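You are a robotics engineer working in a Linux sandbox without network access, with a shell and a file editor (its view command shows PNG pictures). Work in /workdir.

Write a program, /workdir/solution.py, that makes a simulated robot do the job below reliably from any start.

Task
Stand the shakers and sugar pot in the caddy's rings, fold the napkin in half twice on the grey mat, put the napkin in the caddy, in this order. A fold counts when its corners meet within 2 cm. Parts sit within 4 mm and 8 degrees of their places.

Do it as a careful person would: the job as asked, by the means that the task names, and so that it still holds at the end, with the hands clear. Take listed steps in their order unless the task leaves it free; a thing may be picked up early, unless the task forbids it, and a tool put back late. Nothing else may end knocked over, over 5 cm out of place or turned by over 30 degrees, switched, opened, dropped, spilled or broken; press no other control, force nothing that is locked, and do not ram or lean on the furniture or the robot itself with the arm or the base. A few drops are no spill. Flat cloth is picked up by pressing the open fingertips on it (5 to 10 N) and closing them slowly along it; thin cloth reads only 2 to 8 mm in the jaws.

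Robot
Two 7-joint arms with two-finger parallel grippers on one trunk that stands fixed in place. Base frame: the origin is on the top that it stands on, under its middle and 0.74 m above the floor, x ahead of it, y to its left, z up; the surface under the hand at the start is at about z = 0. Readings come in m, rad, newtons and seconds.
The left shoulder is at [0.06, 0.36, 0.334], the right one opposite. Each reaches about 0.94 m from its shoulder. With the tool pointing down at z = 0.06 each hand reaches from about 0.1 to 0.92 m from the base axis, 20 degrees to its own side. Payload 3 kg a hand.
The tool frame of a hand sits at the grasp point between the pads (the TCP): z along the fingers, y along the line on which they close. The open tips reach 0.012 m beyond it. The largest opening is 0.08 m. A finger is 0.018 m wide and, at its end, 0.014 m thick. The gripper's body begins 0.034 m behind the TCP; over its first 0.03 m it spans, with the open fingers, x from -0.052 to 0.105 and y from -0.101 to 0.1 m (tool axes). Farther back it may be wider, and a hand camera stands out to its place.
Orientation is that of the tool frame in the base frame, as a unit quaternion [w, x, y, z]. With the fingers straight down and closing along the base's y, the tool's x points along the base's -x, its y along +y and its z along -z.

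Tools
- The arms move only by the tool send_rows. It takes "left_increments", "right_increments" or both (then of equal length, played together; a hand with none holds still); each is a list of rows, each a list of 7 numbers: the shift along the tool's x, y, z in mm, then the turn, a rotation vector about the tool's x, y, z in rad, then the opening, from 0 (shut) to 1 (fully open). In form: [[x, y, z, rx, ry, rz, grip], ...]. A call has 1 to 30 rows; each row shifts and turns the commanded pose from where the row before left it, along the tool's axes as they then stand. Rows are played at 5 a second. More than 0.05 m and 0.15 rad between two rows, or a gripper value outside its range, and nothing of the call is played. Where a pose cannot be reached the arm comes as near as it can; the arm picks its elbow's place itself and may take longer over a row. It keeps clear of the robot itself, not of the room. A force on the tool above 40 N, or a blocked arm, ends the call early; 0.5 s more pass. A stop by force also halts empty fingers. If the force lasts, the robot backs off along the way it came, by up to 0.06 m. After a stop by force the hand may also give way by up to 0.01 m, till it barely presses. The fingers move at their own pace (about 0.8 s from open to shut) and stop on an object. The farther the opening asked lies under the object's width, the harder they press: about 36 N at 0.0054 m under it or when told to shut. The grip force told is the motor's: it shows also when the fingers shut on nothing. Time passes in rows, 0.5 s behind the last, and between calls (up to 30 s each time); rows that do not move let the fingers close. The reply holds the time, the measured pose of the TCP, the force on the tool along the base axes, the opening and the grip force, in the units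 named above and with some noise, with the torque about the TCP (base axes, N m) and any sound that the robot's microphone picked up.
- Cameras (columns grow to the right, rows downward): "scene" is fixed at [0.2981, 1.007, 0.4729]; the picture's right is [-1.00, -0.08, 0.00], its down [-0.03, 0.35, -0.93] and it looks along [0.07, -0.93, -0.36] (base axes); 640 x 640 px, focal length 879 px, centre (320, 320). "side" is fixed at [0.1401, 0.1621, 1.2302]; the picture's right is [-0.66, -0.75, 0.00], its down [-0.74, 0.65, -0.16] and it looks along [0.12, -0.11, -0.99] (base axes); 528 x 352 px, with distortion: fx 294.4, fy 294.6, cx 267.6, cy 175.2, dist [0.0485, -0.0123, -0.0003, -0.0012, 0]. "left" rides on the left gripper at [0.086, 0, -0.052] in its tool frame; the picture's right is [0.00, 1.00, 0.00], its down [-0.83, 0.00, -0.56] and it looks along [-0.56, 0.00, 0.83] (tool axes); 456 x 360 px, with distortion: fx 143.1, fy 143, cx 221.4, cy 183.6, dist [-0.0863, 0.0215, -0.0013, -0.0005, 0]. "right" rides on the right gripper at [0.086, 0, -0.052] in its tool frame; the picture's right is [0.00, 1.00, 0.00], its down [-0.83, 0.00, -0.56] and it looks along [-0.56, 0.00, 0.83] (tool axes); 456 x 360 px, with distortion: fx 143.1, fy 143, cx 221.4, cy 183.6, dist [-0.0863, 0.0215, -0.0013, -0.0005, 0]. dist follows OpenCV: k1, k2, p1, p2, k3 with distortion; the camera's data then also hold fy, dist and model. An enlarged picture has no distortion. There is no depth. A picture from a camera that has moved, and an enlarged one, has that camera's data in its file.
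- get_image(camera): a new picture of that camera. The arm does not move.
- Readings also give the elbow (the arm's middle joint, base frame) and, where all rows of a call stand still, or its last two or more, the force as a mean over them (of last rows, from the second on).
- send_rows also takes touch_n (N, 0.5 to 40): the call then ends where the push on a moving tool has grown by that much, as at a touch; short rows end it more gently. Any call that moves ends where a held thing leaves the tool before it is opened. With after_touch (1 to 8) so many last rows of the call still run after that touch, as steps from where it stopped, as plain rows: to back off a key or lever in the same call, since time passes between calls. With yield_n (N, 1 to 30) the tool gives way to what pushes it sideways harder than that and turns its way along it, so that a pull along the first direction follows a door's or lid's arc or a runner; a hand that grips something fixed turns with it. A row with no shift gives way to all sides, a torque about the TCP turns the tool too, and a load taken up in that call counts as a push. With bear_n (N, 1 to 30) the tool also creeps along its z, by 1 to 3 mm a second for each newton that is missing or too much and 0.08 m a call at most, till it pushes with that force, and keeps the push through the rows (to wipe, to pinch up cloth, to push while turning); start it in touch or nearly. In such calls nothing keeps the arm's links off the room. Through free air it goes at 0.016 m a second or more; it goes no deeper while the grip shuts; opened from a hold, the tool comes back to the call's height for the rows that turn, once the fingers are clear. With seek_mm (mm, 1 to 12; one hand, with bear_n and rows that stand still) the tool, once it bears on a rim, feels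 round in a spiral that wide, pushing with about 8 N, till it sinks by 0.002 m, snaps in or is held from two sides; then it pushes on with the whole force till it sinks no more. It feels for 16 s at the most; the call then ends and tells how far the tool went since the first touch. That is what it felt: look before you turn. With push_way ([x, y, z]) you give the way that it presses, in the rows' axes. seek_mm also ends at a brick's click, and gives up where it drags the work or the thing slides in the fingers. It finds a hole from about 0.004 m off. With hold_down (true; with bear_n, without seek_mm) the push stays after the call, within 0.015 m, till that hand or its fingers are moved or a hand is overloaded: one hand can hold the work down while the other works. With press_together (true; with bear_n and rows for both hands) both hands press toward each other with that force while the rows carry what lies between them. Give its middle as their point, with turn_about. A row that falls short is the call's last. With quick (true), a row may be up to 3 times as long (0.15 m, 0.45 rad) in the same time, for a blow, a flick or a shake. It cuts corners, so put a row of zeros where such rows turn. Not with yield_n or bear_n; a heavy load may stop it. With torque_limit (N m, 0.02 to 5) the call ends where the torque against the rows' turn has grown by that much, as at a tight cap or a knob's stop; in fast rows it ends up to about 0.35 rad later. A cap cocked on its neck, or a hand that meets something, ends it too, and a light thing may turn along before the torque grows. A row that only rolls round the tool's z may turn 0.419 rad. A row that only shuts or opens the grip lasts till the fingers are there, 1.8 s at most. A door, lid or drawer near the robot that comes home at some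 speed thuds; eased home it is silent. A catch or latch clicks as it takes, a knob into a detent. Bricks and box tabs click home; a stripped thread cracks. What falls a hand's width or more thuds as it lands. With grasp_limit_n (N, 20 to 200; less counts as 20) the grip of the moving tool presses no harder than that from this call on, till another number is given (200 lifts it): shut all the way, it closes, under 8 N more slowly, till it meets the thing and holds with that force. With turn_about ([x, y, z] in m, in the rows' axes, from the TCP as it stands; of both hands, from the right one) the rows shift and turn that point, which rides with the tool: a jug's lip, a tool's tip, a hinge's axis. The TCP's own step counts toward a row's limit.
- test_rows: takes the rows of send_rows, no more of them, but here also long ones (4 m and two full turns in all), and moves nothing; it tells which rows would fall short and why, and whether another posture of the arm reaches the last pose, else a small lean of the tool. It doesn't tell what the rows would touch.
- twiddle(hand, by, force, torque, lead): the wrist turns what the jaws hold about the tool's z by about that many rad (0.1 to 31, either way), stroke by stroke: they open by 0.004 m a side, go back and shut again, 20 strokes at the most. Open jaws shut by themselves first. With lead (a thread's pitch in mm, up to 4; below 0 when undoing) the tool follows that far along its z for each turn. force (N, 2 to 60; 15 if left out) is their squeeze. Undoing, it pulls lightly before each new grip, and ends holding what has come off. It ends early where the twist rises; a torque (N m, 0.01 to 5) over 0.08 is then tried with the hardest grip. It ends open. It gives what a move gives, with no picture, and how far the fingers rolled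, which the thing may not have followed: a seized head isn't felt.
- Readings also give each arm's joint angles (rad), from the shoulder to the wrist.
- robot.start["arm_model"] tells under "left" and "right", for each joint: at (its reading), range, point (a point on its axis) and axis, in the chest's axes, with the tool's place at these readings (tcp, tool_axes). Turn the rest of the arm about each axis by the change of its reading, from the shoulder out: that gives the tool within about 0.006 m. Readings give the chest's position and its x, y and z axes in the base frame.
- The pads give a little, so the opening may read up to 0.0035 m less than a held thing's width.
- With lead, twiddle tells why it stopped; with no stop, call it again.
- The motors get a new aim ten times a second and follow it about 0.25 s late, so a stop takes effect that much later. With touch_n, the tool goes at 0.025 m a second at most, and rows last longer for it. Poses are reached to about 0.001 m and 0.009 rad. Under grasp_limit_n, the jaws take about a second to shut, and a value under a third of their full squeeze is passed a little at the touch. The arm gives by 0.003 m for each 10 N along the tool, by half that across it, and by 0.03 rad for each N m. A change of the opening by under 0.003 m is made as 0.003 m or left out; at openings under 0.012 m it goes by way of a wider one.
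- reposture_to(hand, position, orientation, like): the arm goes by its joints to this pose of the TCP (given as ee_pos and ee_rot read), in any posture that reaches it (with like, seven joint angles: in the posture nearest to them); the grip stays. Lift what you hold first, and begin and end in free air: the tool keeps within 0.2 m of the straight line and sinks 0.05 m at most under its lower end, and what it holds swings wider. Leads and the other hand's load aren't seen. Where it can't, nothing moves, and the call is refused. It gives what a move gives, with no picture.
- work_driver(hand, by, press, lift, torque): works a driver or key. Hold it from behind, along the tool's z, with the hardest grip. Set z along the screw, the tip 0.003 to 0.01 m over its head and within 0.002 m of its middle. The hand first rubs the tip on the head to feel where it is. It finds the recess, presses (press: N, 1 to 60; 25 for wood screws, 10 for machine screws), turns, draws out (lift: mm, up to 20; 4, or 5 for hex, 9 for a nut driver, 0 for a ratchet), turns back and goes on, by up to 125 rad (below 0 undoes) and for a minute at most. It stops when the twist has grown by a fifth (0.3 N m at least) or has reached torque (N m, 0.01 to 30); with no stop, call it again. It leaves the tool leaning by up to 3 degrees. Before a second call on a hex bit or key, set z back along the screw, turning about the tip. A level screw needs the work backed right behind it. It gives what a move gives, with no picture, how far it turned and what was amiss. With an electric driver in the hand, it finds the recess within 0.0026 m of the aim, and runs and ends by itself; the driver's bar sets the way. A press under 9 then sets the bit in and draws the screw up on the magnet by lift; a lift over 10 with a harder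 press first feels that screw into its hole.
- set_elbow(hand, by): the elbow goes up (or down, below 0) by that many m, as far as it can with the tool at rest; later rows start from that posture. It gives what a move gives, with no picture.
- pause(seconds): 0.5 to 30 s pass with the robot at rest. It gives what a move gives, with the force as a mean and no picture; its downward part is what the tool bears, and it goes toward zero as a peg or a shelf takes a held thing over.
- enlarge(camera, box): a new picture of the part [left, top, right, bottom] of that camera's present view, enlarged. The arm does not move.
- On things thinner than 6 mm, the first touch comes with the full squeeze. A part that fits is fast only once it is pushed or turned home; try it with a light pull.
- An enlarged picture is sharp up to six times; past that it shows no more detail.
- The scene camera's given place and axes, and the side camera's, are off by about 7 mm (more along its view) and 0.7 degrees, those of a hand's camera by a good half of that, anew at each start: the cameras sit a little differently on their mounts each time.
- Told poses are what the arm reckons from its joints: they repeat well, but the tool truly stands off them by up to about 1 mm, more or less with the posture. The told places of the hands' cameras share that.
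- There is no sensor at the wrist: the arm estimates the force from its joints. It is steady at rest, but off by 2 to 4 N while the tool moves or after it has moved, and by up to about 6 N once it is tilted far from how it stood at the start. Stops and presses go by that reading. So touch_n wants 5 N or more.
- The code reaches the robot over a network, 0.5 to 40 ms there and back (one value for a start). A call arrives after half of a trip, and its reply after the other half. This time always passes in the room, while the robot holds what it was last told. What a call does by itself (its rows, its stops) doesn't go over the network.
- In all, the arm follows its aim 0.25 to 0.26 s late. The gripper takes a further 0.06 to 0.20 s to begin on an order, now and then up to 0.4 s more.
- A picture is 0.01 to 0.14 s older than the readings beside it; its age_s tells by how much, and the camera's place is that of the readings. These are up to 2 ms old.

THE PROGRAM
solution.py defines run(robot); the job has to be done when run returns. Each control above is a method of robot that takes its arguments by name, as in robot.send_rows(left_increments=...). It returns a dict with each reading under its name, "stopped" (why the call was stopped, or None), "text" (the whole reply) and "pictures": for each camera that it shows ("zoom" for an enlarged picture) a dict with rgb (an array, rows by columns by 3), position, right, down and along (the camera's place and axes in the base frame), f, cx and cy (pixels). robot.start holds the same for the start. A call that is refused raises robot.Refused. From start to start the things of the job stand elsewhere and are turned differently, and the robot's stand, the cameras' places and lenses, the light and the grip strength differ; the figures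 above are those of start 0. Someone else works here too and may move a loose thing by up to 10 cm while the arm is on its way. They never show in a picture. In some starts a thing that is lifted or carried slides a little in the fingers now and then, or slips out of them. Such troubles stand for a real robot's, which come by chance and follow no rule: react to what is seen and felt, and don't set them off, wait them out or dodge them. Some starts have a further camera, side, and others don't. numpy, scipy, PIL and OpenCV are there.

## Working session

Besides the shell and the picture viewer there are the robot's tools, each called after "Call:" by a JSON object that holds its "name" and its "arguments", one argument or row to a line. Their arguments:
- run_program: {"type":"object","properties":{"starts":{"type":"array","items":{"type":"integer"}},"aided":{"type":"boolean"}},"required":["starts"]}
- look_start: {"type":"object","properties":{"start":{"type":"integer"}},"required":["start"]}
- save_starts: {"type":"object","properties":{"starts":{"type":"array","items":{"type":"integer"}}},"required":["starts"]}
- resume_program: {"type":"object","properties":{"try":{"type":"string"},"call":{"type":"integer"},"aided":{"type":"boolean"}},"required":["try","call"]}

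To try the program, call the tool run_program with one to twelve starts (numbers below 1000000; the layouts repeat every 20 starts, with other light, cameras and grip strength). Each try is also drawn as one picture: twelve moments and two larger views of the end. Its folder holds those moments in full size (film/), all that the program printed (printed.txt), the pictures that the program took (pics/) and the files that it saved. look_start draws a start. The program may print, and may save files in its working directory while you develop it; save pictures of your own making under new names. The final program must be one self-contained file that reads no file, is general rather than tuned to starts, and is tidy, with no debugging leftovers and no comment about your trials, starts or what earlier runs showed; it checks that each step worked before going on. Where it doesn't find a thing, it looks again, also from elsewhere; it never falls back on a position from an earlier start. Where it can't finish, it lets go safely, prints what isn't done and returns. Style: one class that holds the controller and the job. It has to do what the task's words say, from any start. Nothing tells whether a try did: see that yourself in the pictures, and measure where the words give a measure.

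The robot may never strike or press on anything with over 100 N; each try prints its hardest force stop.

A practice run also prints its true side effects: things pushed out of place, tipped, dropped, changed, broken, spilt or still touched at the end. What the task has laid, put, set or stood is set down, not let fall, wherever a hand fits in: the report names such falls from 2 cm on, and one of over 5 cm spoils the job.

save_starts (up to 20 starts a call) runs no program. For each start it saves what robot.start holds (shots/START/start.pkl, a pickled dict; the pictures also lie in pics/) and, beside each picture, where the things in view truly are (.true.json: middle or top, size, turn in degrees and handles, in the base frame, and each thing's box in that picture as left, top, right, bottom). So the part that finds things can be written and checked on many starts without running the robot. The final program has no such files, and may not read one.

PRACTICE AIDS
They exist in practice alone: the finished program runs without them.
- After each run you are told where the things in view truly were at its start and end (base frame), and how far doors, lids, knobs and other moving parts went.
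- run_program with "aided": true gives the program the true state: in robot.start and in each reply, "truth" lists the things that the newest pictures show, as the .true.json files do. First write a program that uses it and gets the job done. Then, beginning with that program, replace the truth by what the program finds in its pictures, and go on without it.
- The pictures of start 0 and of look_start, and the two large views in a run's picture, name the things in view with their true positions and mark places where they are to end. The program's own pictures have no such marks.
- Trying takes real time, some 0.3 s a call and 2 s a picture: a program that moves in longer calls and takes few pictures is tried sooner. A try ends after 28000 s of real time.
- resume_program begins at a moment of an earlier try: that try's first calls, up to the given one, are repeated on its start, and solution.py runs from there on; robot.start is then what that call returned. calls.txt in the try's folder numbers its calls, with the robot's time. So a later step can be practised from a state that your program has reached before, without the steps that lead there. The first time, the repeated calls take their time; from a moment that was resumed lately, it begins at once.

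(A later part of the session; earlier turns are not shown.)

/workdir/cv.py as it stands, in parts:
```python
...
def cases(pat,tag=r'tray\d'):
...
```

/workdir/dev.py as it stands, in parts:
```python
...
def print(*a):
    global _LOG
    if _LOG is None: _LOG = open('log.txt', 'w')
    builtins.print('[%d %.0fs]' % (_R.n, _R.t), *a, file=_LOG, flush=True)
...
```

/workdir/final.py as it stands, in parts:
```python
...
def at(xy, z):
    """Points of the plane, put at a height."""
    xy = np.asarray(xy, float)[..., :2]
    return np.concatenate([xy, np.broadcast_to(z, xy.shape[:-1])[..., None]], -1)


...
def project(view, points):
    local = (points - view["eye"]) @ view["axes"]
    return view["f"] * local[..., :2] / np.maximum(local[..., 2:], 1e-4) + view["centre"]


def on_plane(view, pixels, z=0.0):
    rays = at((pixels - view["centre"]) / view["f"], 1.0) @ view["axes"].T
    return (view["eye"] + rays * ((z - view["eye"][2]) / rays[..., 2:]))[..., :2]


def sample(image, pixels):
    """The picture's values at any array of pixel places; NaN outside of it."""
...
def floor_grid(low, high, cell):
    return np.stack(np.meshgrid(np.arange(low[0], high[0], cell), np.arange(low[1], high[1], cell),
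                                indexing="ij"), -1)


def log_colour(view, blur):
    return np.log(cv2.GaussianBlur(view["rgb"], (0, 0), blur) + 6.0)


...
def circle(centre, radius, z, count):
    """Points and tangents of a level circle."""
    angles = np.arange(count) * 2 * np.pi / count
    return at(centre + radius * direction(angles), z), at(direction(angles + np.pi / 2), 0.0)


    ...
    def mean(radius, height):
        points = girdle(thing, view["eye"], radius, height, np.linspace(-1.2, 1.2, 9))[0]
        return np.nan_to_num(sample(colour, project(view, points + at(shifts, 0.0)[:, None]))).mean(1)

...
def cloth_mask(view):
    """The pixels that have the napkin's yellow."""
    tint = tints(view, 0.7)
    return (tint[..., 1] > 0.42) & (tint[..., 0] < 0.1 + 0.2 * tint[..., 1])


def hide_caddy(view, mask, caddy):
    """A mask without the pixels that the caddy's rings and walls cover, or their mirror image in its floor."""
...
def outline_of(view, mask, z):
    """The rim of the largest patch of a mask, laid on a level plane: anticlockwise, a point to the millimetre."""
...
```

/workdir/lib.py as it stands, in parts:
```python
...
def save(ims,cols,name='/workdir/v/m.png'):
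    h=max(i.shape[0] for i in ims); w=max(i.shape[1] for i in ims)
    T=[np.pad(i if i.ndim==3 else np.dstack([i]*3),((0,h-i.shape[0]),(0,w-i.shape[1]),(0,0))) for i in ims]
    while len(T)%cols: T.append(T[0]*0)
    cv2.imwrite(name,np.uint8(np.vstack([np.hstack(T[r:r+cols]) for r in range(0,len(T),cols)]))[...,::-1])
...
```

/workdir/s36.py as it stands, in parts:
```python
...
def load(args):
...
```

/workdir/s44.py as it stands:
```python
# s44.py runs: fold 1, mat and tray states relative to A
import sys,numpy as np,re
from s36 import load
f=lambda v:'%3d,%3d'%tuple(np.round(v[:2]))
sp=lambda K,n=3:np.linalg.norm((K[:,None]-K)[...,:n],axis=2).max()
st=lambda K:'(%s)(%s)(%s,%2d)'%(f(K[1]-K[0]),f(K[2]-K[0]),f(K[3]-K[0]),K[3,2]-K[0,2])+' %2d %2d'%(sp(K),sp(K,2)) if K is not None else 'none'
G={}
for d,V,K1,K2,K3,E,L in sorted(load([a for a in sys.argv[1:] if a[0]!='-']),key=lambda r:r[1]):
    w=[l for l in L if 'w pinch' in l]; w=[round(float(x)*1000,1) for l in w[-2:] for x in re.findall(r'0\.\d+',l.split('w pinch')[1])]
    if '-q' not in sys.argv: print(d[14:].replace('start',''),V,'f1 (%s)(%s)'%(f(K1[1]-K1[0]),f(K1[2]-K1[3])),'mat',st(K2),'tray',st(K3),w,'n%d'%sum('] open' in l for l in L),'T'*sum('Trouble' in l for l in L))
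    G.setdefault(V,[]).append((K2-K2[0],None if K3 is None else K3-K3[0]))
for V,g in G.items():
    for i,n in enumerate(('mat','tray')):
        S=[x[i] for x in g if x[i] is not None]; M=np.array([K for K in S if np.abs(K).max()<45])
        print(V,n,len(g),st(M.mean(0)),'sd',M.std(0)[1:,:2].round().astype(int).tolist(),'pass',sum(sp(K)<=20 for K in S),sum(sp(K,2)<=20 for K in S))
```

Call:
{"name": "run_program", "arguments": {
  "starts": [64,65,66,67,68,69,70,71,72,73,74,75],
  "aided": true
}}

```text
start 64: the program ran to its end; ended at 271 s after 127 calls; force stops 0; side effects: none; picture: runs/148_start64/film.png
truly, at the start (base frame, m): shaker middle [0.144, 0.21, 0.037], turned 123.0 degrees; shaker middle [0.272, 0.238, 0.037], turned 83.0 degrees; sugar pot middle [0.324, 0.335, 0.037], turned 128.0 degrees; napkin middle [0.276, 0.108, 0.014], its own corners [[0.219, 0.187, 0.001], [0.19, 0.031, 0.001], [0.351, 0.022, 0.001], [0.353, 0.205, 0.001]], 30% lying open; grey mat top [0.4, -0.285, 0.0], turned 90.0 degrees; caddy top [0.575, 0.125, 0.005], turned 90.0 degrees; caddy middle [0.544, 0.125, 0.013], turned 90.0 degrees
truly, at the end (base frame, m): shaker middle [0.144, 0.21, 0.037], turned 123.0 degrees; shaker middle [0.272, 0.238, 0.037], turned 83.0 degrees; sugar pot middle [0.324, 0.335, 0.037], turned 128.0 degrees; napkin middle [0.577, 0.126, 0.012], its own corners [[0.51, 0.035, 0.006], [0.509, 0.054, 0.006], [0.482, 0.041, 0.008], [0.51, 0.045, 0.013]], 24% lying open; grey mat top [0.4, -0.285, 0.0], turned 90.0 degrees; caddy top [0.575, 0.125, 0.005], turned 90.0 degrees; caddy middle [0.544, 0.125, 0.013], turned 90.0 degrees

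start 65: the program ran to its end; ended at 266 s after 127 calls; force stops 0; side effects: none; picture: runs/148_start65/film.png
truly, at the start (base frame, m): shaker middle [0.239, 0.242, 0.037], turned 112.0 degrees; shaker middle [0.349, 0.246, 0.037], turned 105.0 degrees; sugar pot middle [0.331, 0.344, 0.037], turned 70.0 degrees; napkin middle [0.276, 0.108, 0.014], its own corners [[0.219, 0.187, 0.001], [0.19, 0.031, 0.001], [0.351, 0.022, 0.001], [0.353, 0.205, 0.001]], 30% lying open; grey mat top [0.4, -0.285, 0.0], turned 90.0 degrees; caddy top [0.575, 0.125, 0.005], turned 90.0 degrees; caddy middle [0.544, 0.125, 0.013], turned 90.0 degrees
truly, at the end (base frame, m): shaker middle [0.239, 0.242, 0.037], turned 112.0 degrees; shaker middle [0.349, 0.246, 0.037], turned 105.0 degrees; sugar pot middle [0.331, 0.344, 0.037], turned 70.0 degrees; napkin middle [0.572, 0.127, 0.012], its own corners [[0.493, 0.04, 0.006], [0.494, 0.049, 0.007], [0.491, 0.034, 0.006], [0.503, 0.048, 0.017]], 24% lying open; grey mat top [0.4, -0.285, 0.0], turned 90.0 degrees; caddy top [0.575, 0.125, 0.005], turned 90.0 degrees; caddy middle [0.544, 0.125, 0.013], turned 90.0 degrees

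start 66: the program ran to its end; ended at 277 s after 126 calls; force stops 0; side effects: none; picture: runs/148_start66/film.png
truly, at the start (base frame, m): shaker middle [0.125, 0.162, 0.037], turned 93.0 degrees; shaker middle [0.314, 0.233, 0.037], turned 103.0 degrees; sugar pot middle [0.402, 0.348, 0.037], turned 111.0 degrees; napkin middle [0.276, 0.108, 0.014], its own corners [[0.219, 0.187, 0.001], [0.19, 0.031, 0.001], [0.351, 0.022, 0.001], [0.353, 0.205, 0.001]], 30% lying open; grey mat top [0.4, -0.285, 0.0], turned 90.0 degrees; caddy top [0.575, 0.125, 0.005], turned 90.0 degrees; caddy middle [0.544, 0.125, 0.013], turned 90.0 degrees
truly, at the end (base frame, m): shaker middle [0.125, 0.162, 0.037], turned 93.0 degrees; shaker middle [0.314, 0.233, 0.037], turned 103.0 degrees; sugar pot middle [0.402, 0.348, 0.037], turned 111.0 degrees; napkin middle [0.576, 0.126, 0.01], its own corners [[0.5, 0.035, 0.007], [0.5, 0.046, 0.007], [0.498, 0.036, 0.01], [0.518, 0.04, 0.016]], 25% lying open; grey mat top [0.4, -0.285, 0.0], turned 90.0 degrees; caddy top [0.575, 0.125, 0.005], turned 90.0 degrees; caddy middle [0.544, 0.125, 0.013], turned 90.0 degrees

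start 67: the program ran to its end; ended at 287 s after 135 calls; force stops 0; side effects: none; picture: runs/148_start67/film.png
truly, at the start (base frame, m): shaker middle [0.125, 0.198, 0.037], turned 65.0 degrees; shaker middle [0.417, 0.291, 0.037], turned 123.0 degrees; sugar pot middle [0.284, 0.267, 0.037], turned 100.0 degrees; napkin middle [0.276, 0.108, 0.014], its own corners [[0.219, 0.187, 0.001], [0.19, 0.031, 0.001], [0.351, 0.022, 0.001], [0.353, 0.205, 0.001]], 30% lying open; grey mat top [0.4, -0.285, 0.0], turned 90.0 degrees; caddy top [0.575, 0.125, 0.005], turned 90.0 degrees; caddy middle [0.544, 0.125, 0.013], turned 90.0 degrees
truly, at the end (base frame, m): shaker middle [0.125, 0.198, 0.037], turned 65.0 degrees; shaker middle [0.417, 0.291, 0.037], turned 123.0 degrees; sugar pot middle [0.284, 0.267, 0.037], turned 100.0 degrees; napkin middle [0.571, 0.127, 0.011], its own corners [[0.498, 0.043, 0.006], [0.497, 0.053, 0.006], [0.477, 0.045, 0.01], [0.569, 0.098, 0.008]], 25% lying open; grey mat top [0.4, -0.285, 0.0], turned 90.0 degrees; caddy top [0.575, 0.125, 0.005], turned 90.0 degrees; caddy middle [0.544, 0.125, 0.013], turned 90.0 degrees

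start 68: the program ran to its end; ended at 283 s after 134 calls; force stops 0; side effects: none; picture: runs/148_start68/film.png
truly, at the start (base frame, m): shaker middle [0.129, 0.158, 0.037], turned 82.0 degrees; shaker middle [0.293, 0.255, 0.037], turned 126.0 degrees; sugar pot middle [0.411, 0.356, 0.037], turned 107.0 degrees; napkin middle [0.276, 0.108, 0.014], its own corners [[0.219, 0.187, 0.001], [0.19, 0.031, 0.001], [0.351, 0.022, 0.001], [0.353, 0.205, 0.001]], 30% lying open; grey mat top [0.4, -0.285, 0.0], turned 90.0 degrees; caddy top [0.575, 0.125, 0.005], turned 90.0 degrees; caddy middle [0.544, 0.125, 0.013], turned 90.0 degrees
truly, at the end (base frame, m): shaker middle [0.129, 0.158, 0.037], turned 82.0 degrees; shaker middle [0.293, 0.255, 0.037], turned 126.0 degrees; sugar pot middle [0.411, 0.356, 0.037], turned 107.0 degrees; napkin middle [0.57, 0.125, 0.01], its own corners [[0.492, 0.038, 0.007], [0.492, 0.05, 0.006], [0.485, 0.038, 0.011], [0.513, 0.043, 0.018]], 26% lying open; grey mat top [0.4, -0.285, 0.0], turned 90.0 degrees; caddy top [0.575, 0.125, 0.005], turned 90.0 degrees; caddy middle [0.544, 0.125, 0.013], turned 90.0 degrees

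start 69: the program ran to its end; ended at 286 s after 135 calls; force stops 0; side effects: none; picture: runs/148_start69/film.png
truly, at the start (base frame, m): shaker middle [0.17, 0.244, 0.037], turned 77.0 degrees; shaker middle [0.234, 0.257, 0.037], turned 87.0 degrees; sugar pot middle [0.266, 0.326, 0.037], turned 115.0 degrees; napkin middle [0.276, 0.108, 0.014], its own corners [[0.219, 0.187, 0.001], [0.19, 0.031, 0.001], [0.351, 0.022, 0.001], [0.353, 0.205, 0.001]], 30% lying open; grey mat top [0.4, -0.285, 0.0], turned 90.0 degrees; caddy top [0.575, 0.125, 0.005], turned 90.0 degrees; caddy middle [0.544, 0.125, 0.013], turned 90.0 degrees
truly, at the end (base frame, m): shaker middle [0.17, 0.244, 0.037], turned 77.0 degrees; shaker middle [0.234, 0.257, 0.037], turned 87.0 degrees; sugar pot middle [0.266, 0.326, 0.037], turned 115.0 degrees; napkin middle [0.573, 0.131, 0.011], its own corners [[0.5, 0.04, 0.012], [0.498, 0.049, 0.007], [0.482, 0.053, 0.01], [0.496, 0.061, 0.017]], 25% lying open; grey mat top [0.4, -0.285, 0.0], turned 90.0 degrees; caddy top [0.575, 0.125, 0.005], turned 90.0 degrees; caddy middle [0.544, 0.125, 0.013], turned 90.0 degrees

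start 70: the program ran to its end; ended at 284 s after 135 calls; force stops 0; side effects: none; picture: runs/148_start70/film.png
truly, at the start (base frame, m): shaker middle [0.123, 0.161, 0.037], turned 78.0 degrees; shaker middle [0.362, 0.247, 0.037], turned 99.0 degrees; sugar pot middle [0.377, 0.341, 0.037], turned 104.0 degrees; napkin middle [0.276, 0.108, 0.014], its own corners [[0.219, 0.187, 0.001], [0.19, 0.031, 0.001], [0.351, 0.022, 0.001], [0.353, 0.205, 0.001]], 30% lying open; grey mat top [0.4, -0.285, 0.0], turned 90.0 degrees; caddy top [0.575, 0.125, 0.005], turned 90.0 degrees; caddy middle [0.544, 0.125, 0.013], turned 90.0 degrees
truly, at the end (base frame, m): shaker middle [0.123, 0.161, 0.037], turned 78.0 degrees; shaker middle [0.362, 0.247, 0.037], turned 99.0 degrees; sugar pot middle [0.377, 0.341, 0.037], turned 104.0 degrees; napkin middle [0.577, 0.131, 0.011], its own corners [[0.512, 0.042, 0.006], [0.516, 0.051, 0.007], [0.492, 0.038, 0.006], [0.511, 0.044, 0.014]], 26% lying open; grey mat top [0.4, -0.285, 0.0], turned 90.0 degrees; caddy top [0.575, 0.125, 0.005], turned 90.0 degrees; caddy middle [0.544, 0.125, 0.013], turned 90.0 degrees

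start 71: the program ran to its end; ended at 285 s after 135 calls; force stops 0; side effects: none; picture: runs/148_start71/film.png
truly, at the start (base frame, m): shaker middle [0.244, 0.311, 0.037], turned 69.0 degrees; shaker middle [0.312, 0.247, 0.037], turned 105.0 degrees; sugar pot middle [0.322, 0.332, 0.037], turned 118.0 degrees; napkin middle [0.276, 0.108, 0.014], its own corners [[0.219, 0.187, 0.001], [0.19, 0.031, 0.001], [0.351, 0.022, 0.001], [0.353, 0.205, 0.001]], 30% lying open; grey mat top [0.4, -0.285, 0.0], turned 90.0 degrees; caddy top [0.575, 0.125, 0.005], turned 90.0 degrees; caddy middle [0.544, 0.125, 0.013], turned 90.0 degrees
truly, at the end (base frame, m): shaker middle [0.244, 0.311, 0.037], turned 69.0 degrees; shaker middle [0.312, 0.247, 0.037], turned 105.0 degrees; sugar pot middle [0.322, 0.332, 0.037], turned 118.0 degrees; napkin middle [0.573, 0.133, 0.012], its own corners [[0.505, 0.043, 0.006], [0.511, 0.059, 0.007], [0.491, 0.045, 0.008], [0.508, 0.044, 0.013]], 24% lying open; grey mat top [0.4, -0.285, 0.0], turned 90.0 degrees; caddy top [0.575, 0.125, 0.005], turned 90.0 degrees; caddy middle [0.544, 0.125, 0.013], turned 90.0 degrees

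start 72: the program ran to its end; ended at 278 s after 134 calls; force stops 0; side effects: none; picture: runs/148_start72/film.png
truly, at the start (base frame, m): shaker middle [0.131, 0.253, 0.037], turned 100.0 degrees; shaker middle [0.294, 0.264, 0.037], turned 99.0 degrees; sugar pot middle [0.385, 0.342, 0.037], turned 108.0 degrees; napkin middle [0.276, 0.108, 0.014], its own corners [[0.219, 0.187, 0.001], [0.19, 0.031, 0.001], [0.351, 0.022, 0.001], [0.353, 0.205, 0.001]], 30% lying open; grey mat top [0.4, -0.285, 0.0], turned 90.0 degrees; caddy top [0.575, 0.125, 0.005], turned 90.0 degrees; caddy middle [0.544, 0.125, 0.013], turned 90.0 degrees
truly, at the end (base frame, m): shaker middle [0.131, 0.253, 0.037], turned 100.0 degrees; shaker middle [0.294, 0.264, 0.037], turned 99.0 degrees; sugar pot middle [0.385, 0.342, 0.037], turned 108.0 degrees; napkin middle [0.573, 0.124, 0.011], its own corners [[0.499, 0.029, 0.013], [0.501, 0.047, 0.007], [0.484, 0.039, 0.012], [0.518, 0.046, 0.019]], 26% lying open; grey mat top [0.4, -0.285, 0.0], turned 90.0 degrees; caddy top [0.575, 0.125, 0.005], turned 90.0 degrees; caddy middle [0.544, 0.125, 0.013], turned 90.0 degrees

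start 73: the program ran to its end; ended at 261 s after 127 calls; force stops 0; side effects: none; picture: runs/148_start73/film.png
truly, at the start (base frame, m): shaker middle [0.132, 0.218, 0.037], turned 95.0 degrees; shaker middle [0.311, 0.205, 0.037], turned 75.0 degrees; sugar pot middle [0.24, 0.234, 0.037], turned 127.0 degrees; napkin middle [0.226, 0.058, 0.014], its own corners [[0.169, 0.137, 0.001], [0.14, -0.019, 0.001], [0.301, -0.028, 0.001], [0.303, 0.155, 0.001]], 30% lying open; grey mat top [0.35, -0.335, 0.0], turned 90.0 degrees; caddy top [0.525, 0.075, 0.005], turned 90.0 degrees; caddy middle [0.494, 0.075, 0.013], turned 90.0 degrees
truly, at the end (base frame, m): shaker middle [0.132, 0.218, 0.037], turned 95.0 degrees; shaker middle [0.311, 0.205, 0.037], turned 75.0 degrees; sugar pot middle [0.24, 0.234, 0.037], turned 127.0 degrees; napkin middle [0.523, 0.073, 0.012], its own corners [[0.457, -0.024, 0.008], [0.451, 0.002, 0.006], [0.436, -0.012, 0.007], [0.462, -0.01, 0.01]], 25% lying open; grey mat top [0.35, -0.335, 0.0], turned 90.0 degrees; caddy top [0.525, 0.075, 0.005], turned 90.0 degrees; caddy middle [0.494, 0.075, 0.013], turned 90.0 degrees

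start 74: the program ran to its end; ended at 298 s after 135 calls; force stops 0; side effects: none; picture: runs/148_start74/film.png
truly, at the start (base frame, m): shaker middle [0.303, 0.297, 0.037], turned 129.0 degrees; shaker middle [0.454, 0.289, 0.037], turned 73.0 degrees; sugar pot middle [0.379, 0.351, 0.037], turned 103.0 degrees; napkin middle [0.276, 0.108, 0.014], its own corners [[0.219, 0.187, 0.001], [0.19, 0.031, 0.001], [0.351, 0.022, 0.001], [0.353, 0.205, 0.001]], 30% lying open; grey mat top [0.4, -0.285, 0.0], turned 90.0 degrees; caddy top [0.575, 0.125, 0.005], turned 90.0 degrees; caddy middle [0.544, 0.125, 0.013], turned 90.0 degrees
truly, at the end (base frame, m): shaker middle [0.303, 0.297, 0.037], turned 129.0 degrees; shaker middle [0.454, 0.289, 0.037], turned 73.0 degrees; sugar pot middle [0.379, 0.351, 0.037], turned 103.0 degrees; napkin middle [0.573, 0.124, 0.012], its own corners [[0.502, 0.031, 0.006], [0.498, 0.056, 0.007], [0.488, 0.036, 0.015], [0.503, 0.044, 0.012]], 24% lying open; grey mat top [0.4, -0.285, 0.0], turned 90.0 degrees; caddy top [0.575, 0.125, 0.005], turned 90.0 degrees; caddy middle [0.544, 0.125, 0.013], turned 90.0 degrees

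start 75: the program ran to its end; ended at 290 s after 134 calls; force stops 0; side effects: none; picture: runs/148_start75/film.png
truly, at the start (base frame, m): shaker middle [0.272, 0.299, 0.037], turned 95.0 degrees; shaker middle [0.355, 0.269, 0.037], turned 105.0 degrees; sugar pot middle [0.364, 0.353, 0.037], turned 104.0 degrees; napkin middle [0.276, 0.108, 0.014], its own corners [[0.219, 0.187, 0.001], [0.19, 0.031, 0.001], [0.351, 0.022, 0.001], [0.353, 0.205, 0.001]], 30% lying open; grey mat top [0.4, -0.285, 0.0], turned 90.0 degrees; caddy top [0.575, 0.125, 0.005], turned 90.0 degrees; caddy middle [0.544, 0.125, 0.013], turned 90.0 degrees
truly, at the end (base frame, m): shaker middle [0.272, 0.299, 0.037], turned 95.0 degrees; shaker middle [0.355, 0.269, 0.037], turned 105.0 degrees; sugar pot middle [0.364, 0.353, 0.037], turned 104.0 degrees; napkin middle [0.576, 0.124, 0.012], its own corners [[0.514, 0.025, 0.009], [0.508, 0.047, 0.006], [0.489, 0.038, 0.006], [0.517, 0.041, 0.012]], 25% lying open; grey mat top [0.4, -0.285, 0.0], turned 90.0 degrees; caddy top [0.575, 0.125, 0.005], turned 90.0 degrees; caddy middle [0.544, 0.125, 0.013], turned 90.0 degrees
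```

```bash
cd /workdir && python3 s44.py 148
```

```text
148_64 0 f1 (  4,  6)(  1, -6) mat (  2, 10)(-22, -1)( -5, -4, 6) 26 26 tray ( -1, 19)(-28,  6)(  0, 10, 7) 30 29 [8.4, 3.6, 3.2] n25 
148_66 0 f1 (  3,  4)(  0, -6) mat (  2,  8)(  1, -2)( 10,  3, 3) 10 10 tray (  0, 11)( -2,  1)( 18,  5, 9) 21 20 [8.6, 5.3, 4.3] n25 
148_68 0 f1 (  2,  4)(  0, -7) mat ( -1,  8)( -4, -4)(  4,  0, 5) 13 12 tray (  0, 12)( -7,  0)( 21,  5,11) 29 28 [2.9, 3.6, 3.2] n27 
148_70 0 f1 (  5,  5)(  1, -6) mat (  4,  7)(-20, -4)( -3, -2, 7) 26 26 tray (  4,  9)(-20, -4)( -1,  2, 8) 27 27 [3.5, 2.7, 3.1] n27 
148_72 0 f1 (  5,  5)(  2, -5) mat (  2,  9)(-12,  2)(  8,  4,11) 20 20 tray (  2, 18)(-15, 10)( 19, 17, 6) 35 34 [8.6, 3.5, 3.1] n27 
148_74 0 f1 (  5,  6)( -1, -5) mat (  1, 10)( -5,-10)(  7, -7, 7) 21 20 tray ( -4, 25)(-14,  5)(  1, 13, 6) 25 25 [7.9, 3.6, 3.6] n27 
148_65 1 f1 (  3,  3)( -2,-13) mat (  2,  5)(  0, -9)(  7,  8,14) 20 18 tray (  1,  9)( -2, -6)( 10,  8,11) 21 18 [8.5, 3.9, 3.1] n25 
148_67 1 f1 (  2,  3)(  1,-13) mat ( -1,  7)(-16, -6)( 57, 71, 4) 106 106 tray ( -1, 10)(-21,  2)( 71, 55, 2) 106 106 [2.6, 3.6, 3.1] n27 
148_69 1 f1 (  0,  4)(  1,-14) mat ( -2,  7)(-10,  0)(  0, 15,11) 18 18 tray ( -2,  9)(-18, 13)( -4, 21, 5) 22 22 [2.4, 3.4, 2.9] n27 
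148_71 1 f1 (  4,  2)(  2, -6) mat (  2,  5)(-18, -2)(  0, -3, 7) 21 21 tray (  6, 16)(-14,  2)(  3,  1, 7) 24 24 [2.9, 2.9, 4.4] n27 
148_73 1 f1 (  1,  7)( -3, -6) mat ( -3, 14)(-13, -3)( -2, -2, 1) 19 19 tray ( -6, 26)(-21, 12)(  5, 14, 2) 26 26 [3.0, 3.3, 3.6] n27 T
148_75 1 f1 (  2,  5)(  1, -6) mat (  0,  8)(-17, -1)(  0,  0, 3) 19 19 tray ( -6, 22)(-25, 13)(  3, 16, 3) 28 28 [9.0, 3.5, 3.5] n27 
0 mat 6 (  2,  9)(-10, -3)(  4, -1, 6) 17 16 sd [[1, 1], [8, 4], [6, 4]] pass 2 2
0 tray 6 (  0, 16)(-14,  3)( 10,  9, 7) 25 24 sd [[2, 6], [8, 5], [10, 5]] pass 0 0
1 mat 6 (  0,  8)(-12, -3)(  1,  4, 7) 15 15 sd [[2, 3], [6, 3], [3, 7]] pass 3 4
1 tray 6 ( -1, 16)(-16,  7)(  3, 12, 5) 21 20 sd [[5, 7], [8, 8], [4, 7]] pass 0 1
```

```bash
cd /workdir && cat > det.py <<'EOF'
import sys,pickle,os,numpy as np,cv2
from scipy import ndimage
from PIL import Image
from cv import cases,F
from final import *
if not os.path.exists('cv.pkl') or '-r' in sys.argv:
    pickle.dump([(n,V,K,P[0]['caddy']) for pat in ('146_*','147_*') for n,V,K,P in cases(pat) if np.ptp(K[:,:2],axis=0).max()<0.05],open('cv.pkl','wb'))
C=pickle.load(open('cv.pkl','rb'))
def top_corner(view, outer, z=0.016, cap=0.03, pen=0.8, L=28, blur=1.0, full=False):
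    cell=0.0005
    grid=floor_grid(outer-0.008,outer+0.06,cell)
    shade=sample(log_colour(view,blur)[...,:2].mean(2),project(view,at(grid,z)))
    shade=cv2.GaussianBlur(np.nan_to_num(shade),(0,0),1.0)
    edges=[]
    for axis in (0,1):
        rise=np.clip(np.gradient(shade,axis=axis),-cap/2,cap)
        rise=rise.T if axis else rise
        best=[]
        for slant in np.arange(-10,11,2):
            k=np.zeros((21,L+1),np.float32); k[np.int32(np.linspace(10,10+slant,L+1).round()),np.arange(L+1)]=1/(L+1)
            best.append(cv2.filter2D(rise,-1,k,anchor=(0,10),borderType=cv2.BORDER_CONSTANT))
        e=np.max(best,0); edges.append(e.T if axis else e)
    inside=ndimage.maximum_filter(np.maximum(*edges),40,origin=-20)
    inside=np.roll(inside,(-10,-10),(0,1))
    score=(np.sqrt(np.maximum(edges[0],0)*np.maximum(edges[1],0))-pen*inside)[:90,:90]
    i=np.unravel_index(np.argmax(score),score.shape)
    return (grid[i],score[i]/cap,shade,grid) if full else (grid[i],score[i]/cap)
def outer_corner(view,caddy,near,z=0.007):
    o=outline_of(view,hide_caddy(view,cloth_mask(view),caddy),z)
    o=o[np.linalg.norm(o-near,axis=1)<0.035]
    return o.min(0)
if __name__=='__main__':
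    for w in (0,1):
        E=np.array([(outer_corner(V[w],cad,K[:,:2].min(0))-K[:,:2].min(0))*1000 for n,V,K,cad in C]); print('outer',w,np.median(E,0).round(1),np.percentile(np.abs(E-np.median(E,0)),[50,90,100],axis=0).round(1).tolist())
    for opt in ({},{'cap':0.02},{'cap':0.012},{'cap':0.05},{'pen':1.2},{'pen':0.5},{'L':20},{'L':40}):
        R=[top_corner(V[0],K[:,:2].min(0),**opt) for n,V,K,cad in C]; E=np.array([(r[0]-c[2][3,:2])*1000 for r,c in zip(R,C)]); m=np.median(E,0); e=np.linalg.norm(E-m,axis=1)
        print(opt,len(E),m.round(1),np.percentile(e,[50,75,90]).round(1),'bad',[(c[0][2:],int(x),round(float(r[1]),2)) for c,x,r in zip(C,e,R) if x>6])
EOF
python3 det.py -r
```

```text
outer 0 [-3.7 -0.7] [[1.7, 2.4], [5.2, 10.5], [8.5, 14.9]]
outer 1 [-1.8  0.2] [[2.0, 1.2], [5.0, 2.6], [8.0, 5.3]]
{} 74 [-0.2  0.5] [ 3.3  5.9 23.8] bad [('6_40y2', 19, 0.23), ('6_46y1', 47, 0.59), ('6_47y0', 30, 0.43), ('6_48y0', 20, 0.22), ('6_51y0', 33, 0.21), ('6_51y1', 24, 0.23), ('6_51y2', 24, 0.21), ('7_53y4', 12, 0.23), ('7_53y7', 16, 0.32), ('7_55y1', 18, 0.42), ('7_56y0', 6, 0.34), ('7_56y1', 22, 0.25), ('7_56y4', 21, 0.29), ('7_56y7', 33, 0.3), ('7_57y7', 11, 0.29), ('7_58y4', 7, 0.25), ('7_60y0', 6, 0.73), ('7_61y0', 29, 0.33), ('7_62y1', 29, 0.67)]
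{'cap': 0.02} 74 [0.  0.5] [ 3.2  6.9 26.6] bad [('6_40y2', 19, 0.32), ('6_46y1', 47, 0.39), ('6_47y0', 30, 0.42), ('6_47y1', 30, 0.38), ('6_47y2', 30, 0.34), ('6_48y0', 16, 0.21), ('6_51y0', 13, 0.23), ('7_53y7', 16, 0.27), ('7_55y0', 17, 0.44), ('7_55y1', 18, 0.37), ('7_56y0', 19, 0.32), ('7_56y1', 21, 0.23), ('7_56y4', 28, 0.26), ('7_56y7', 33, 0.26), ('7_57y0', 10, 0.47), ('7_57y7', 8, 0.37), ('7_58y4', 7, 0.24), ('7_61y0', 29, 0.34), ('7_62y1', 29, 0.62)]
{'cap': 0.012} 74 [ 0.5 10.5] [10.8 13.1 21.8] bad [('6_40y0', 7, 0.24), ('6_40y1', 12, 0.24), ('6_40y2', 10, 0.4), ('6_41y0', 10, 0.29), ('6_41y1', 26, 0.28), ('6_41y2', 26, 0.3), ('6_44y0', 8, 0.35), ('6_44y1', 21, 0.32), ('6_44y2', 17, 0.37), ('6_45y0', 12, 0.31), ('6_45y1', 12, 0.33), ('6_45y2', 15, 0.27), ('6_46y0', 8, 0.52), ('6_46y1', 50, 0.23), ('6_47y0', 22, 0.4), ('6_47y1', 22, 0.38), ('6_47y2', 22, 0.32), ('6_48y0', 7, 0.28), ('6_48y1', 13, 0.34), ('6_48y2', 12, 0.32), ('6_49y1', 12, 0.25), ('6_50y0', 11, 0.22), ('6_50y1', 10, 0.27), ('6_50y2', 12, 0.39), ('7_52y0', 10, 0.3), ('7_52y1', 9, 0.35), ('7_52y4', 10, 0.33), ('7_52y7', 10, 0.34), ('7_53y1', 9, 0.25), ('7_53y4', 10, 0.21), ('7_53y7', 8, 0.22), ('7_54y0', 8, 0.4), ('7_54y1', 7, 0.31), ('7_54y4', 12, 0.3), ('7_54y7', 9, 0.31), ('7_55y0', 10, 0.4), ('7_55y1', 8, 0.3), ('7_55y7', 11, 0.29), ('7_56y0', 9, 0.29), ('7_56y1', 11, 0.2), ('7_56y4', 20, 0.22), ('7_56y7', 22, 0.19), ('7_57y7', 7, 0.4), ('7_58y0', 12, 0.31), ('7_58y1', 8, 0.45), ('7_58y7', 18, 0.25), ('7_59y0', 25, 0.32), ('7_59y1', 13, 0.24), ('7_59y4', 12, 0.35), ('7_59y7', 6, 0.24), ('7_60y0', 12, 0.42), ('7_60y1', 11, 0.38), ('7_60y4', 12, 0.36), ('7_60y7', 12, 0.33), ('7_61y0', 19, 0.27), ('7_62y0', 13, 0.31), ('7_62y1', 21, 0.5), ('7_62y4', 7, 0.32), ('7_62y7', 14, 0.27), ('7_63y0', 7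, 0.28), ('7_63y1', 8, 0.31), ('7_63y4', 9, 0.25), ('7_63y7', 9, 0.28)]
{'cap': 0.05} 74 [-0.5  0.8] [ 3.4  5.6 21.4] bad [('6_40y2', 7, 0.17), ('6_46y1', 47, 0.65), ('6_48y0', 20, 0.21), ('6_48y1', 28, 0.33), ('6_51y2', 24, 0.22), ('7_53y0', 6, 0.48), ('7_53y4', 28, 0.2), ('7_53y7', 16, 0.31), ('7_55y1', 18, 0.42), ('7_56y1', 21, 0.22), ('7_56y4', 21, 0.28), ('7_56y7', 32, 0.28), ('7_58y0', 7, 0.22), ('7_58y4', 18, 0.25), ('7_59y1', 21, 0.14), ('7_60y0', 6, 0.73), ('7_61y0', 34, 0.32), ('7_62y1', 30, 0.64)]
{'pen': 1.2} 74 [-0.2  1.5] [ 4.1 17.7 27.8] bad [('6_40y2', 18, 0.16), ('6_46y1', 47, 0.39), ('6_47y0', 29, 0.32), ('6_47y1', 29, 0.26), ('6_47y2', 29, 0.23), ('6_48y0', 20, 0.08), ('6_48y1', 27, 0.22), ('6_51y0', 13, 0.08), ('6_51y2', 23, 0.06), ('7_52y1', 26, 0.26), ('7_53y1', 15, 0.12), ('7_53y4', 11, 0.1), ('7_53y7', 21, 0.03), ('7_55y0', 16, 0.36), ('7_55y1', 18, 0.29), ('7_56y0', 22, 0.23), ('7_56y1', 21, 0.13), ('7_56y4', 27, 0.17), ('7_56y7', 32, 0.17), ('7_57y0', 9, 0.31), ('7_57y7', 12, 0.14), ('7_58y4', 19, 0.11), ('7_59y1', 26, 0.01), ('7_60y0', 6, 0.61), ('7_61y0', 28, 0.24), ('7_62y1', 28, 0.56)]
{'pen': 0.5} 74 [ 0.  -0.7] [2.4 4.1 7.3] bad [('6_40y2', 7, 0.42), ('6_46y1', 47, 0.75), ('7_53y4', 17, 0.49), ('7_53y7', 16, 0.56), ('7_56y0', 7, 0.46), ('7_56y7', 7, 0.41), ('7_59y1', 14, 0.48), ('7_59y7', 6, 0.45), ('7_60y0', 6, 0.82), ('7_61y0', 9, 0.51), ('7_62y1', 30, 0.76)]
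{'L': 20} 74 [-0.5  1. ] [ 3.3 11.4 29.4] bad [('6_40y2', 19, 0.26), ('6_46y1', 46, 0.61), ('6_47y0', 35, 0.43), ('6_48y0', 27, 0.23), ('6_51y0', 22, 0.23), ('6_51y1', 31, 0.28), ('6_51y2', 30, 0.25), ('7_53y4', 15, 0.19), ('7_53y7', 16, 0.28), ('7_55y0', 16, 0.57), ('7_55y1', 20, 0.53), ('7_56y1', 23, 0.27), ('7_56y4', 21, 0.3), ('7_56y7', 33, 0.32), ('7_57y0', 9, 0.43), ('7_57y1', 36, 0.53), ('7_57y7', 12, 0.33), ('7_59y1', 12, 0.2), ('7_60y0', 7, 0.75), ('7_61y0', 35, 0.43), ('7_62y1', 30, 0.72)]
{'L': 40} 74 [0. 0.] [ 3.4  5.  13.2] bad [('6_40y2', 8, 0.25), ('6_46y1', 47, 0.58), ('6_48y0', 20, 0.27), ('7_52y1', 20, 0.35), ('7_53y7', 16, 0.31), ('7_55y1', 25, 0.23), ('7_56y0', 6, 0.41), ('7_56y1', 13, 0.19), ('7_56y4', 21, 0.24), ('7_56y7', 7, 0.3), ('7_58y0', 9, 0.21), ('7_58y7', 27, 0.29), ('7_61y0', 12, 0.26)]
```

```bash
cd /workdir && cat > det2.py <<'EOF'
from det import *
import itertools
res=[]
for cap,pen,L,blur in itertools.product((0.03,0.05,0.08),(0.3,0.45,0.6),(28,40),(0.7,1.3)):
    R=[top_corner(V[0],K[:,:2].min(0),cap=cap,pen=pen,L=L,blur=blur) for n,V,K,cad in C]; E=np.array([(r[0]-c[2][3,:2])*1000 for r,c in zip(R,C)]); m=np.median(E,0); e=np.linalg.norm(E-m,axis=1)
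    res.append((np.minimum(e,15).mean(),cap,pen,L,blur,m.round(1),(e>6).sum(),(e>10).sum()))
for r in sorted(res,key=lambda r:r[0])[:6]: print(r)
_,cap,pen,L,blur,*_=min(res,key=lambda r:r[0]); tiles=[]
R=[top_corner(V[0],K[:,:2].min(0),cap=cap,pen=pen,L=L,blur=blur,full=True) for n,V,K,cad in C]
e=[np.linalg.norm(r[0]-c[2][3,:2]) for r,c in zip(R,C)]
for i in np.argsort(e)[::-1][:12]:
    p,s,shade,g=R[i]; n,V,K,cad=C[i]
    t=np.repeat(np.uint8(np.clip(128+(shade-np.median(shade))*350,0,255))[...,None],3,2); t=cv2.resize(t,None,fx=2,fy=2)
    for k,col in zip(K,((255,0,0),(0,255,0),(0,128,255),(255,0,255))):
        q=(F.on_plane(V[0],F.project(V[0],k),0.016)-g[0,0])/0.00025; cv2.circle(t,(int(q[1]),int(q[0])),3,col,-1)
    q=(p-g[0,0])/0.00025; cv2.circle(t,(int(q[1]),int(q[0])),6,(255,255,0),1)
    cv2.putText(t,'%s %.2f z%d'%(n[2:],s,K[3,2]*1000),(100,260),0,.45,(255,255,0)); tiles.append(t[:270,:270])
Image.fromarray(np.vstack([np.hstack(tiles[i:i+4]) for i in range(0,12,4)])).save('v/m.png')
EOF
python3 det2.py
```

```text
(np.float64(3.4148788748775245), 0.03, 0.3, 28, 1.3, array([ 0., -1.]), np.int64(9), np.int64(5))
(np.float64(3.503816976672203), 0.05, 0.45, 40, 0.7, array([ 0.5, -1.5]), np.int64(8), np.int64(4))
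(np.float64(3.5608572119909407), 0.05, 0.3, 28, 1.3, array([-0.3, -1. ]), np.int64(10), np.int64(5))
(np.float64(3.5792194293039863), 0.08, 0.3, 28, 0.7, array([-0. , -1.5]), np.int64(10), np.int64(5))
(np.float64(3.6004126270869015), 0.03, 0.6, 40, 0.7, array([ 0.5, -1.5]), np.int64(7), np.int64(4))
(np.float64(3.6024556829297243), 0.05, 0.6, 40, 0.7, array([ 0. , -1.5]), np.int64(7), np.int64(4))
```

View /workdir/v/m.png

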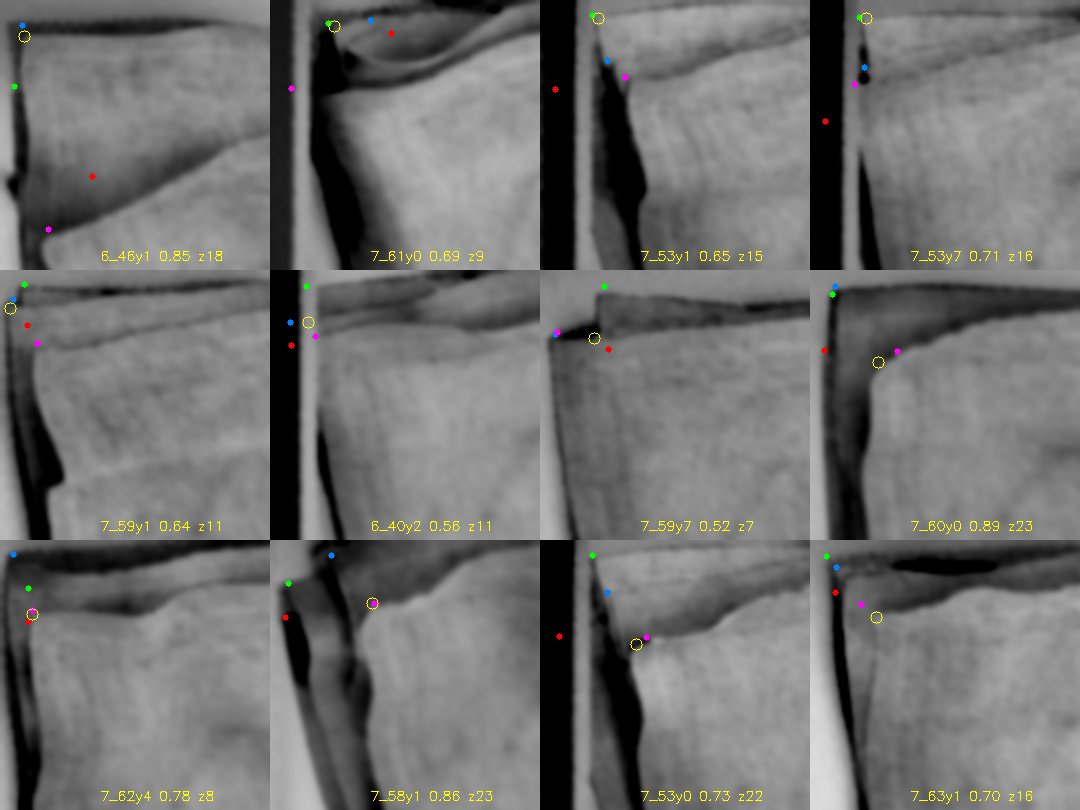

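```bash
cd /workdir && cat > det3.py <<'EOF'
from det import *
O=[outline_of(V[1],hide_caddy(V[1],cloth_mask(V[1]),cad),0.008) for n,V,K,cad in C]
for r in (0.006,0.01,0.014,0.02):
    E=[]
    for o,(n,V,K,cad) in zip(O,C):
        s=o.sum(1); E.append((o[s<s.min()+r].min(0)-K[:,:2].min(0))*1000)
    E=np.array(E); m=np.median(E,0); print(r,m.round(1),np.percentile(np.abs(E-m),[50,90,100],axis=0).round(1).tolist())
EOF
python3 det3.py; grep -n "def posts" -A14 src/70_stand.py; grep -n "def fence" -A4 src/70_stand.py
```

```text
0.006 [-0.2  1. ] [[1.2, 1.4], [2.1, 8.8], [4.4, 13.0]]
0.01 [-0.3  0.6] [[1.5, 1.4], [3.2, 2.9], [5.9, 13.0]]
0.014 [-0.5  0.3] [[1.7, 1.1], [4.3, 2.6], [6.8, 5.2]]
0.02 [-1.1  0.2] [[1.9, 1.1], [5.0, 2.6], [9.1, 5.3]]
40:    def posts(self, taken):
41-        """What a hand must keep clear of: the robot's own parts, the caddy and the things but for one."""
42-        posts = [(0.0, 0.0, 0.08, 0.0, 0.14)]
43-        posts += [(*self.ring_place(ring), bore + RING_WALL, 0.0, CADDY_TOP) for ring, (_, _, bore) in enumerate(RINGS)]
44-        rim = rectangle((*self.caddy, *[2 * TRAY_HALF - 0.01] * 2))
45-        posts += [(*point, 0.007, 0.0, CADDY_TOP) for a, b in zip(rim, np.roll(rim, 1, 0))
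46-                  for point in np.linspace(a, b, 14, endpoint=False)]
47-        for x, y, z in self.shoulder.values():
48-            posts += [(x, y, 0.075, 0.0, z), (x, y, 0.13, z - 0.07, z + 0.1)]
49-        for thing in self.loose + [self.seated(ring) for ring in self.filled]:
50-            radius = THINGS[thing.kind]["radius"]
51-            if thing is not taken and thing.yaw is None:
52-                posts.append((*thing.place, radius, 0.0, THING_TOP + thing.floor))
53-            elif thing is not taken:
54-                posts += [(*thing.place + k * direction(thing.yaw), radius, 0.0, 2 * radius) for k in (-0.035, 0.0, 0.01)]
22:    def fence(self):
23-        """How far ahead the hands may go: little beyond the mat and the caddy."""
24-        return max(rectangle(self.mat)[:, 0].max(), self.caddy[0] + TRAY_HALF) + 0.05
25-
26-    def survey(self):
```

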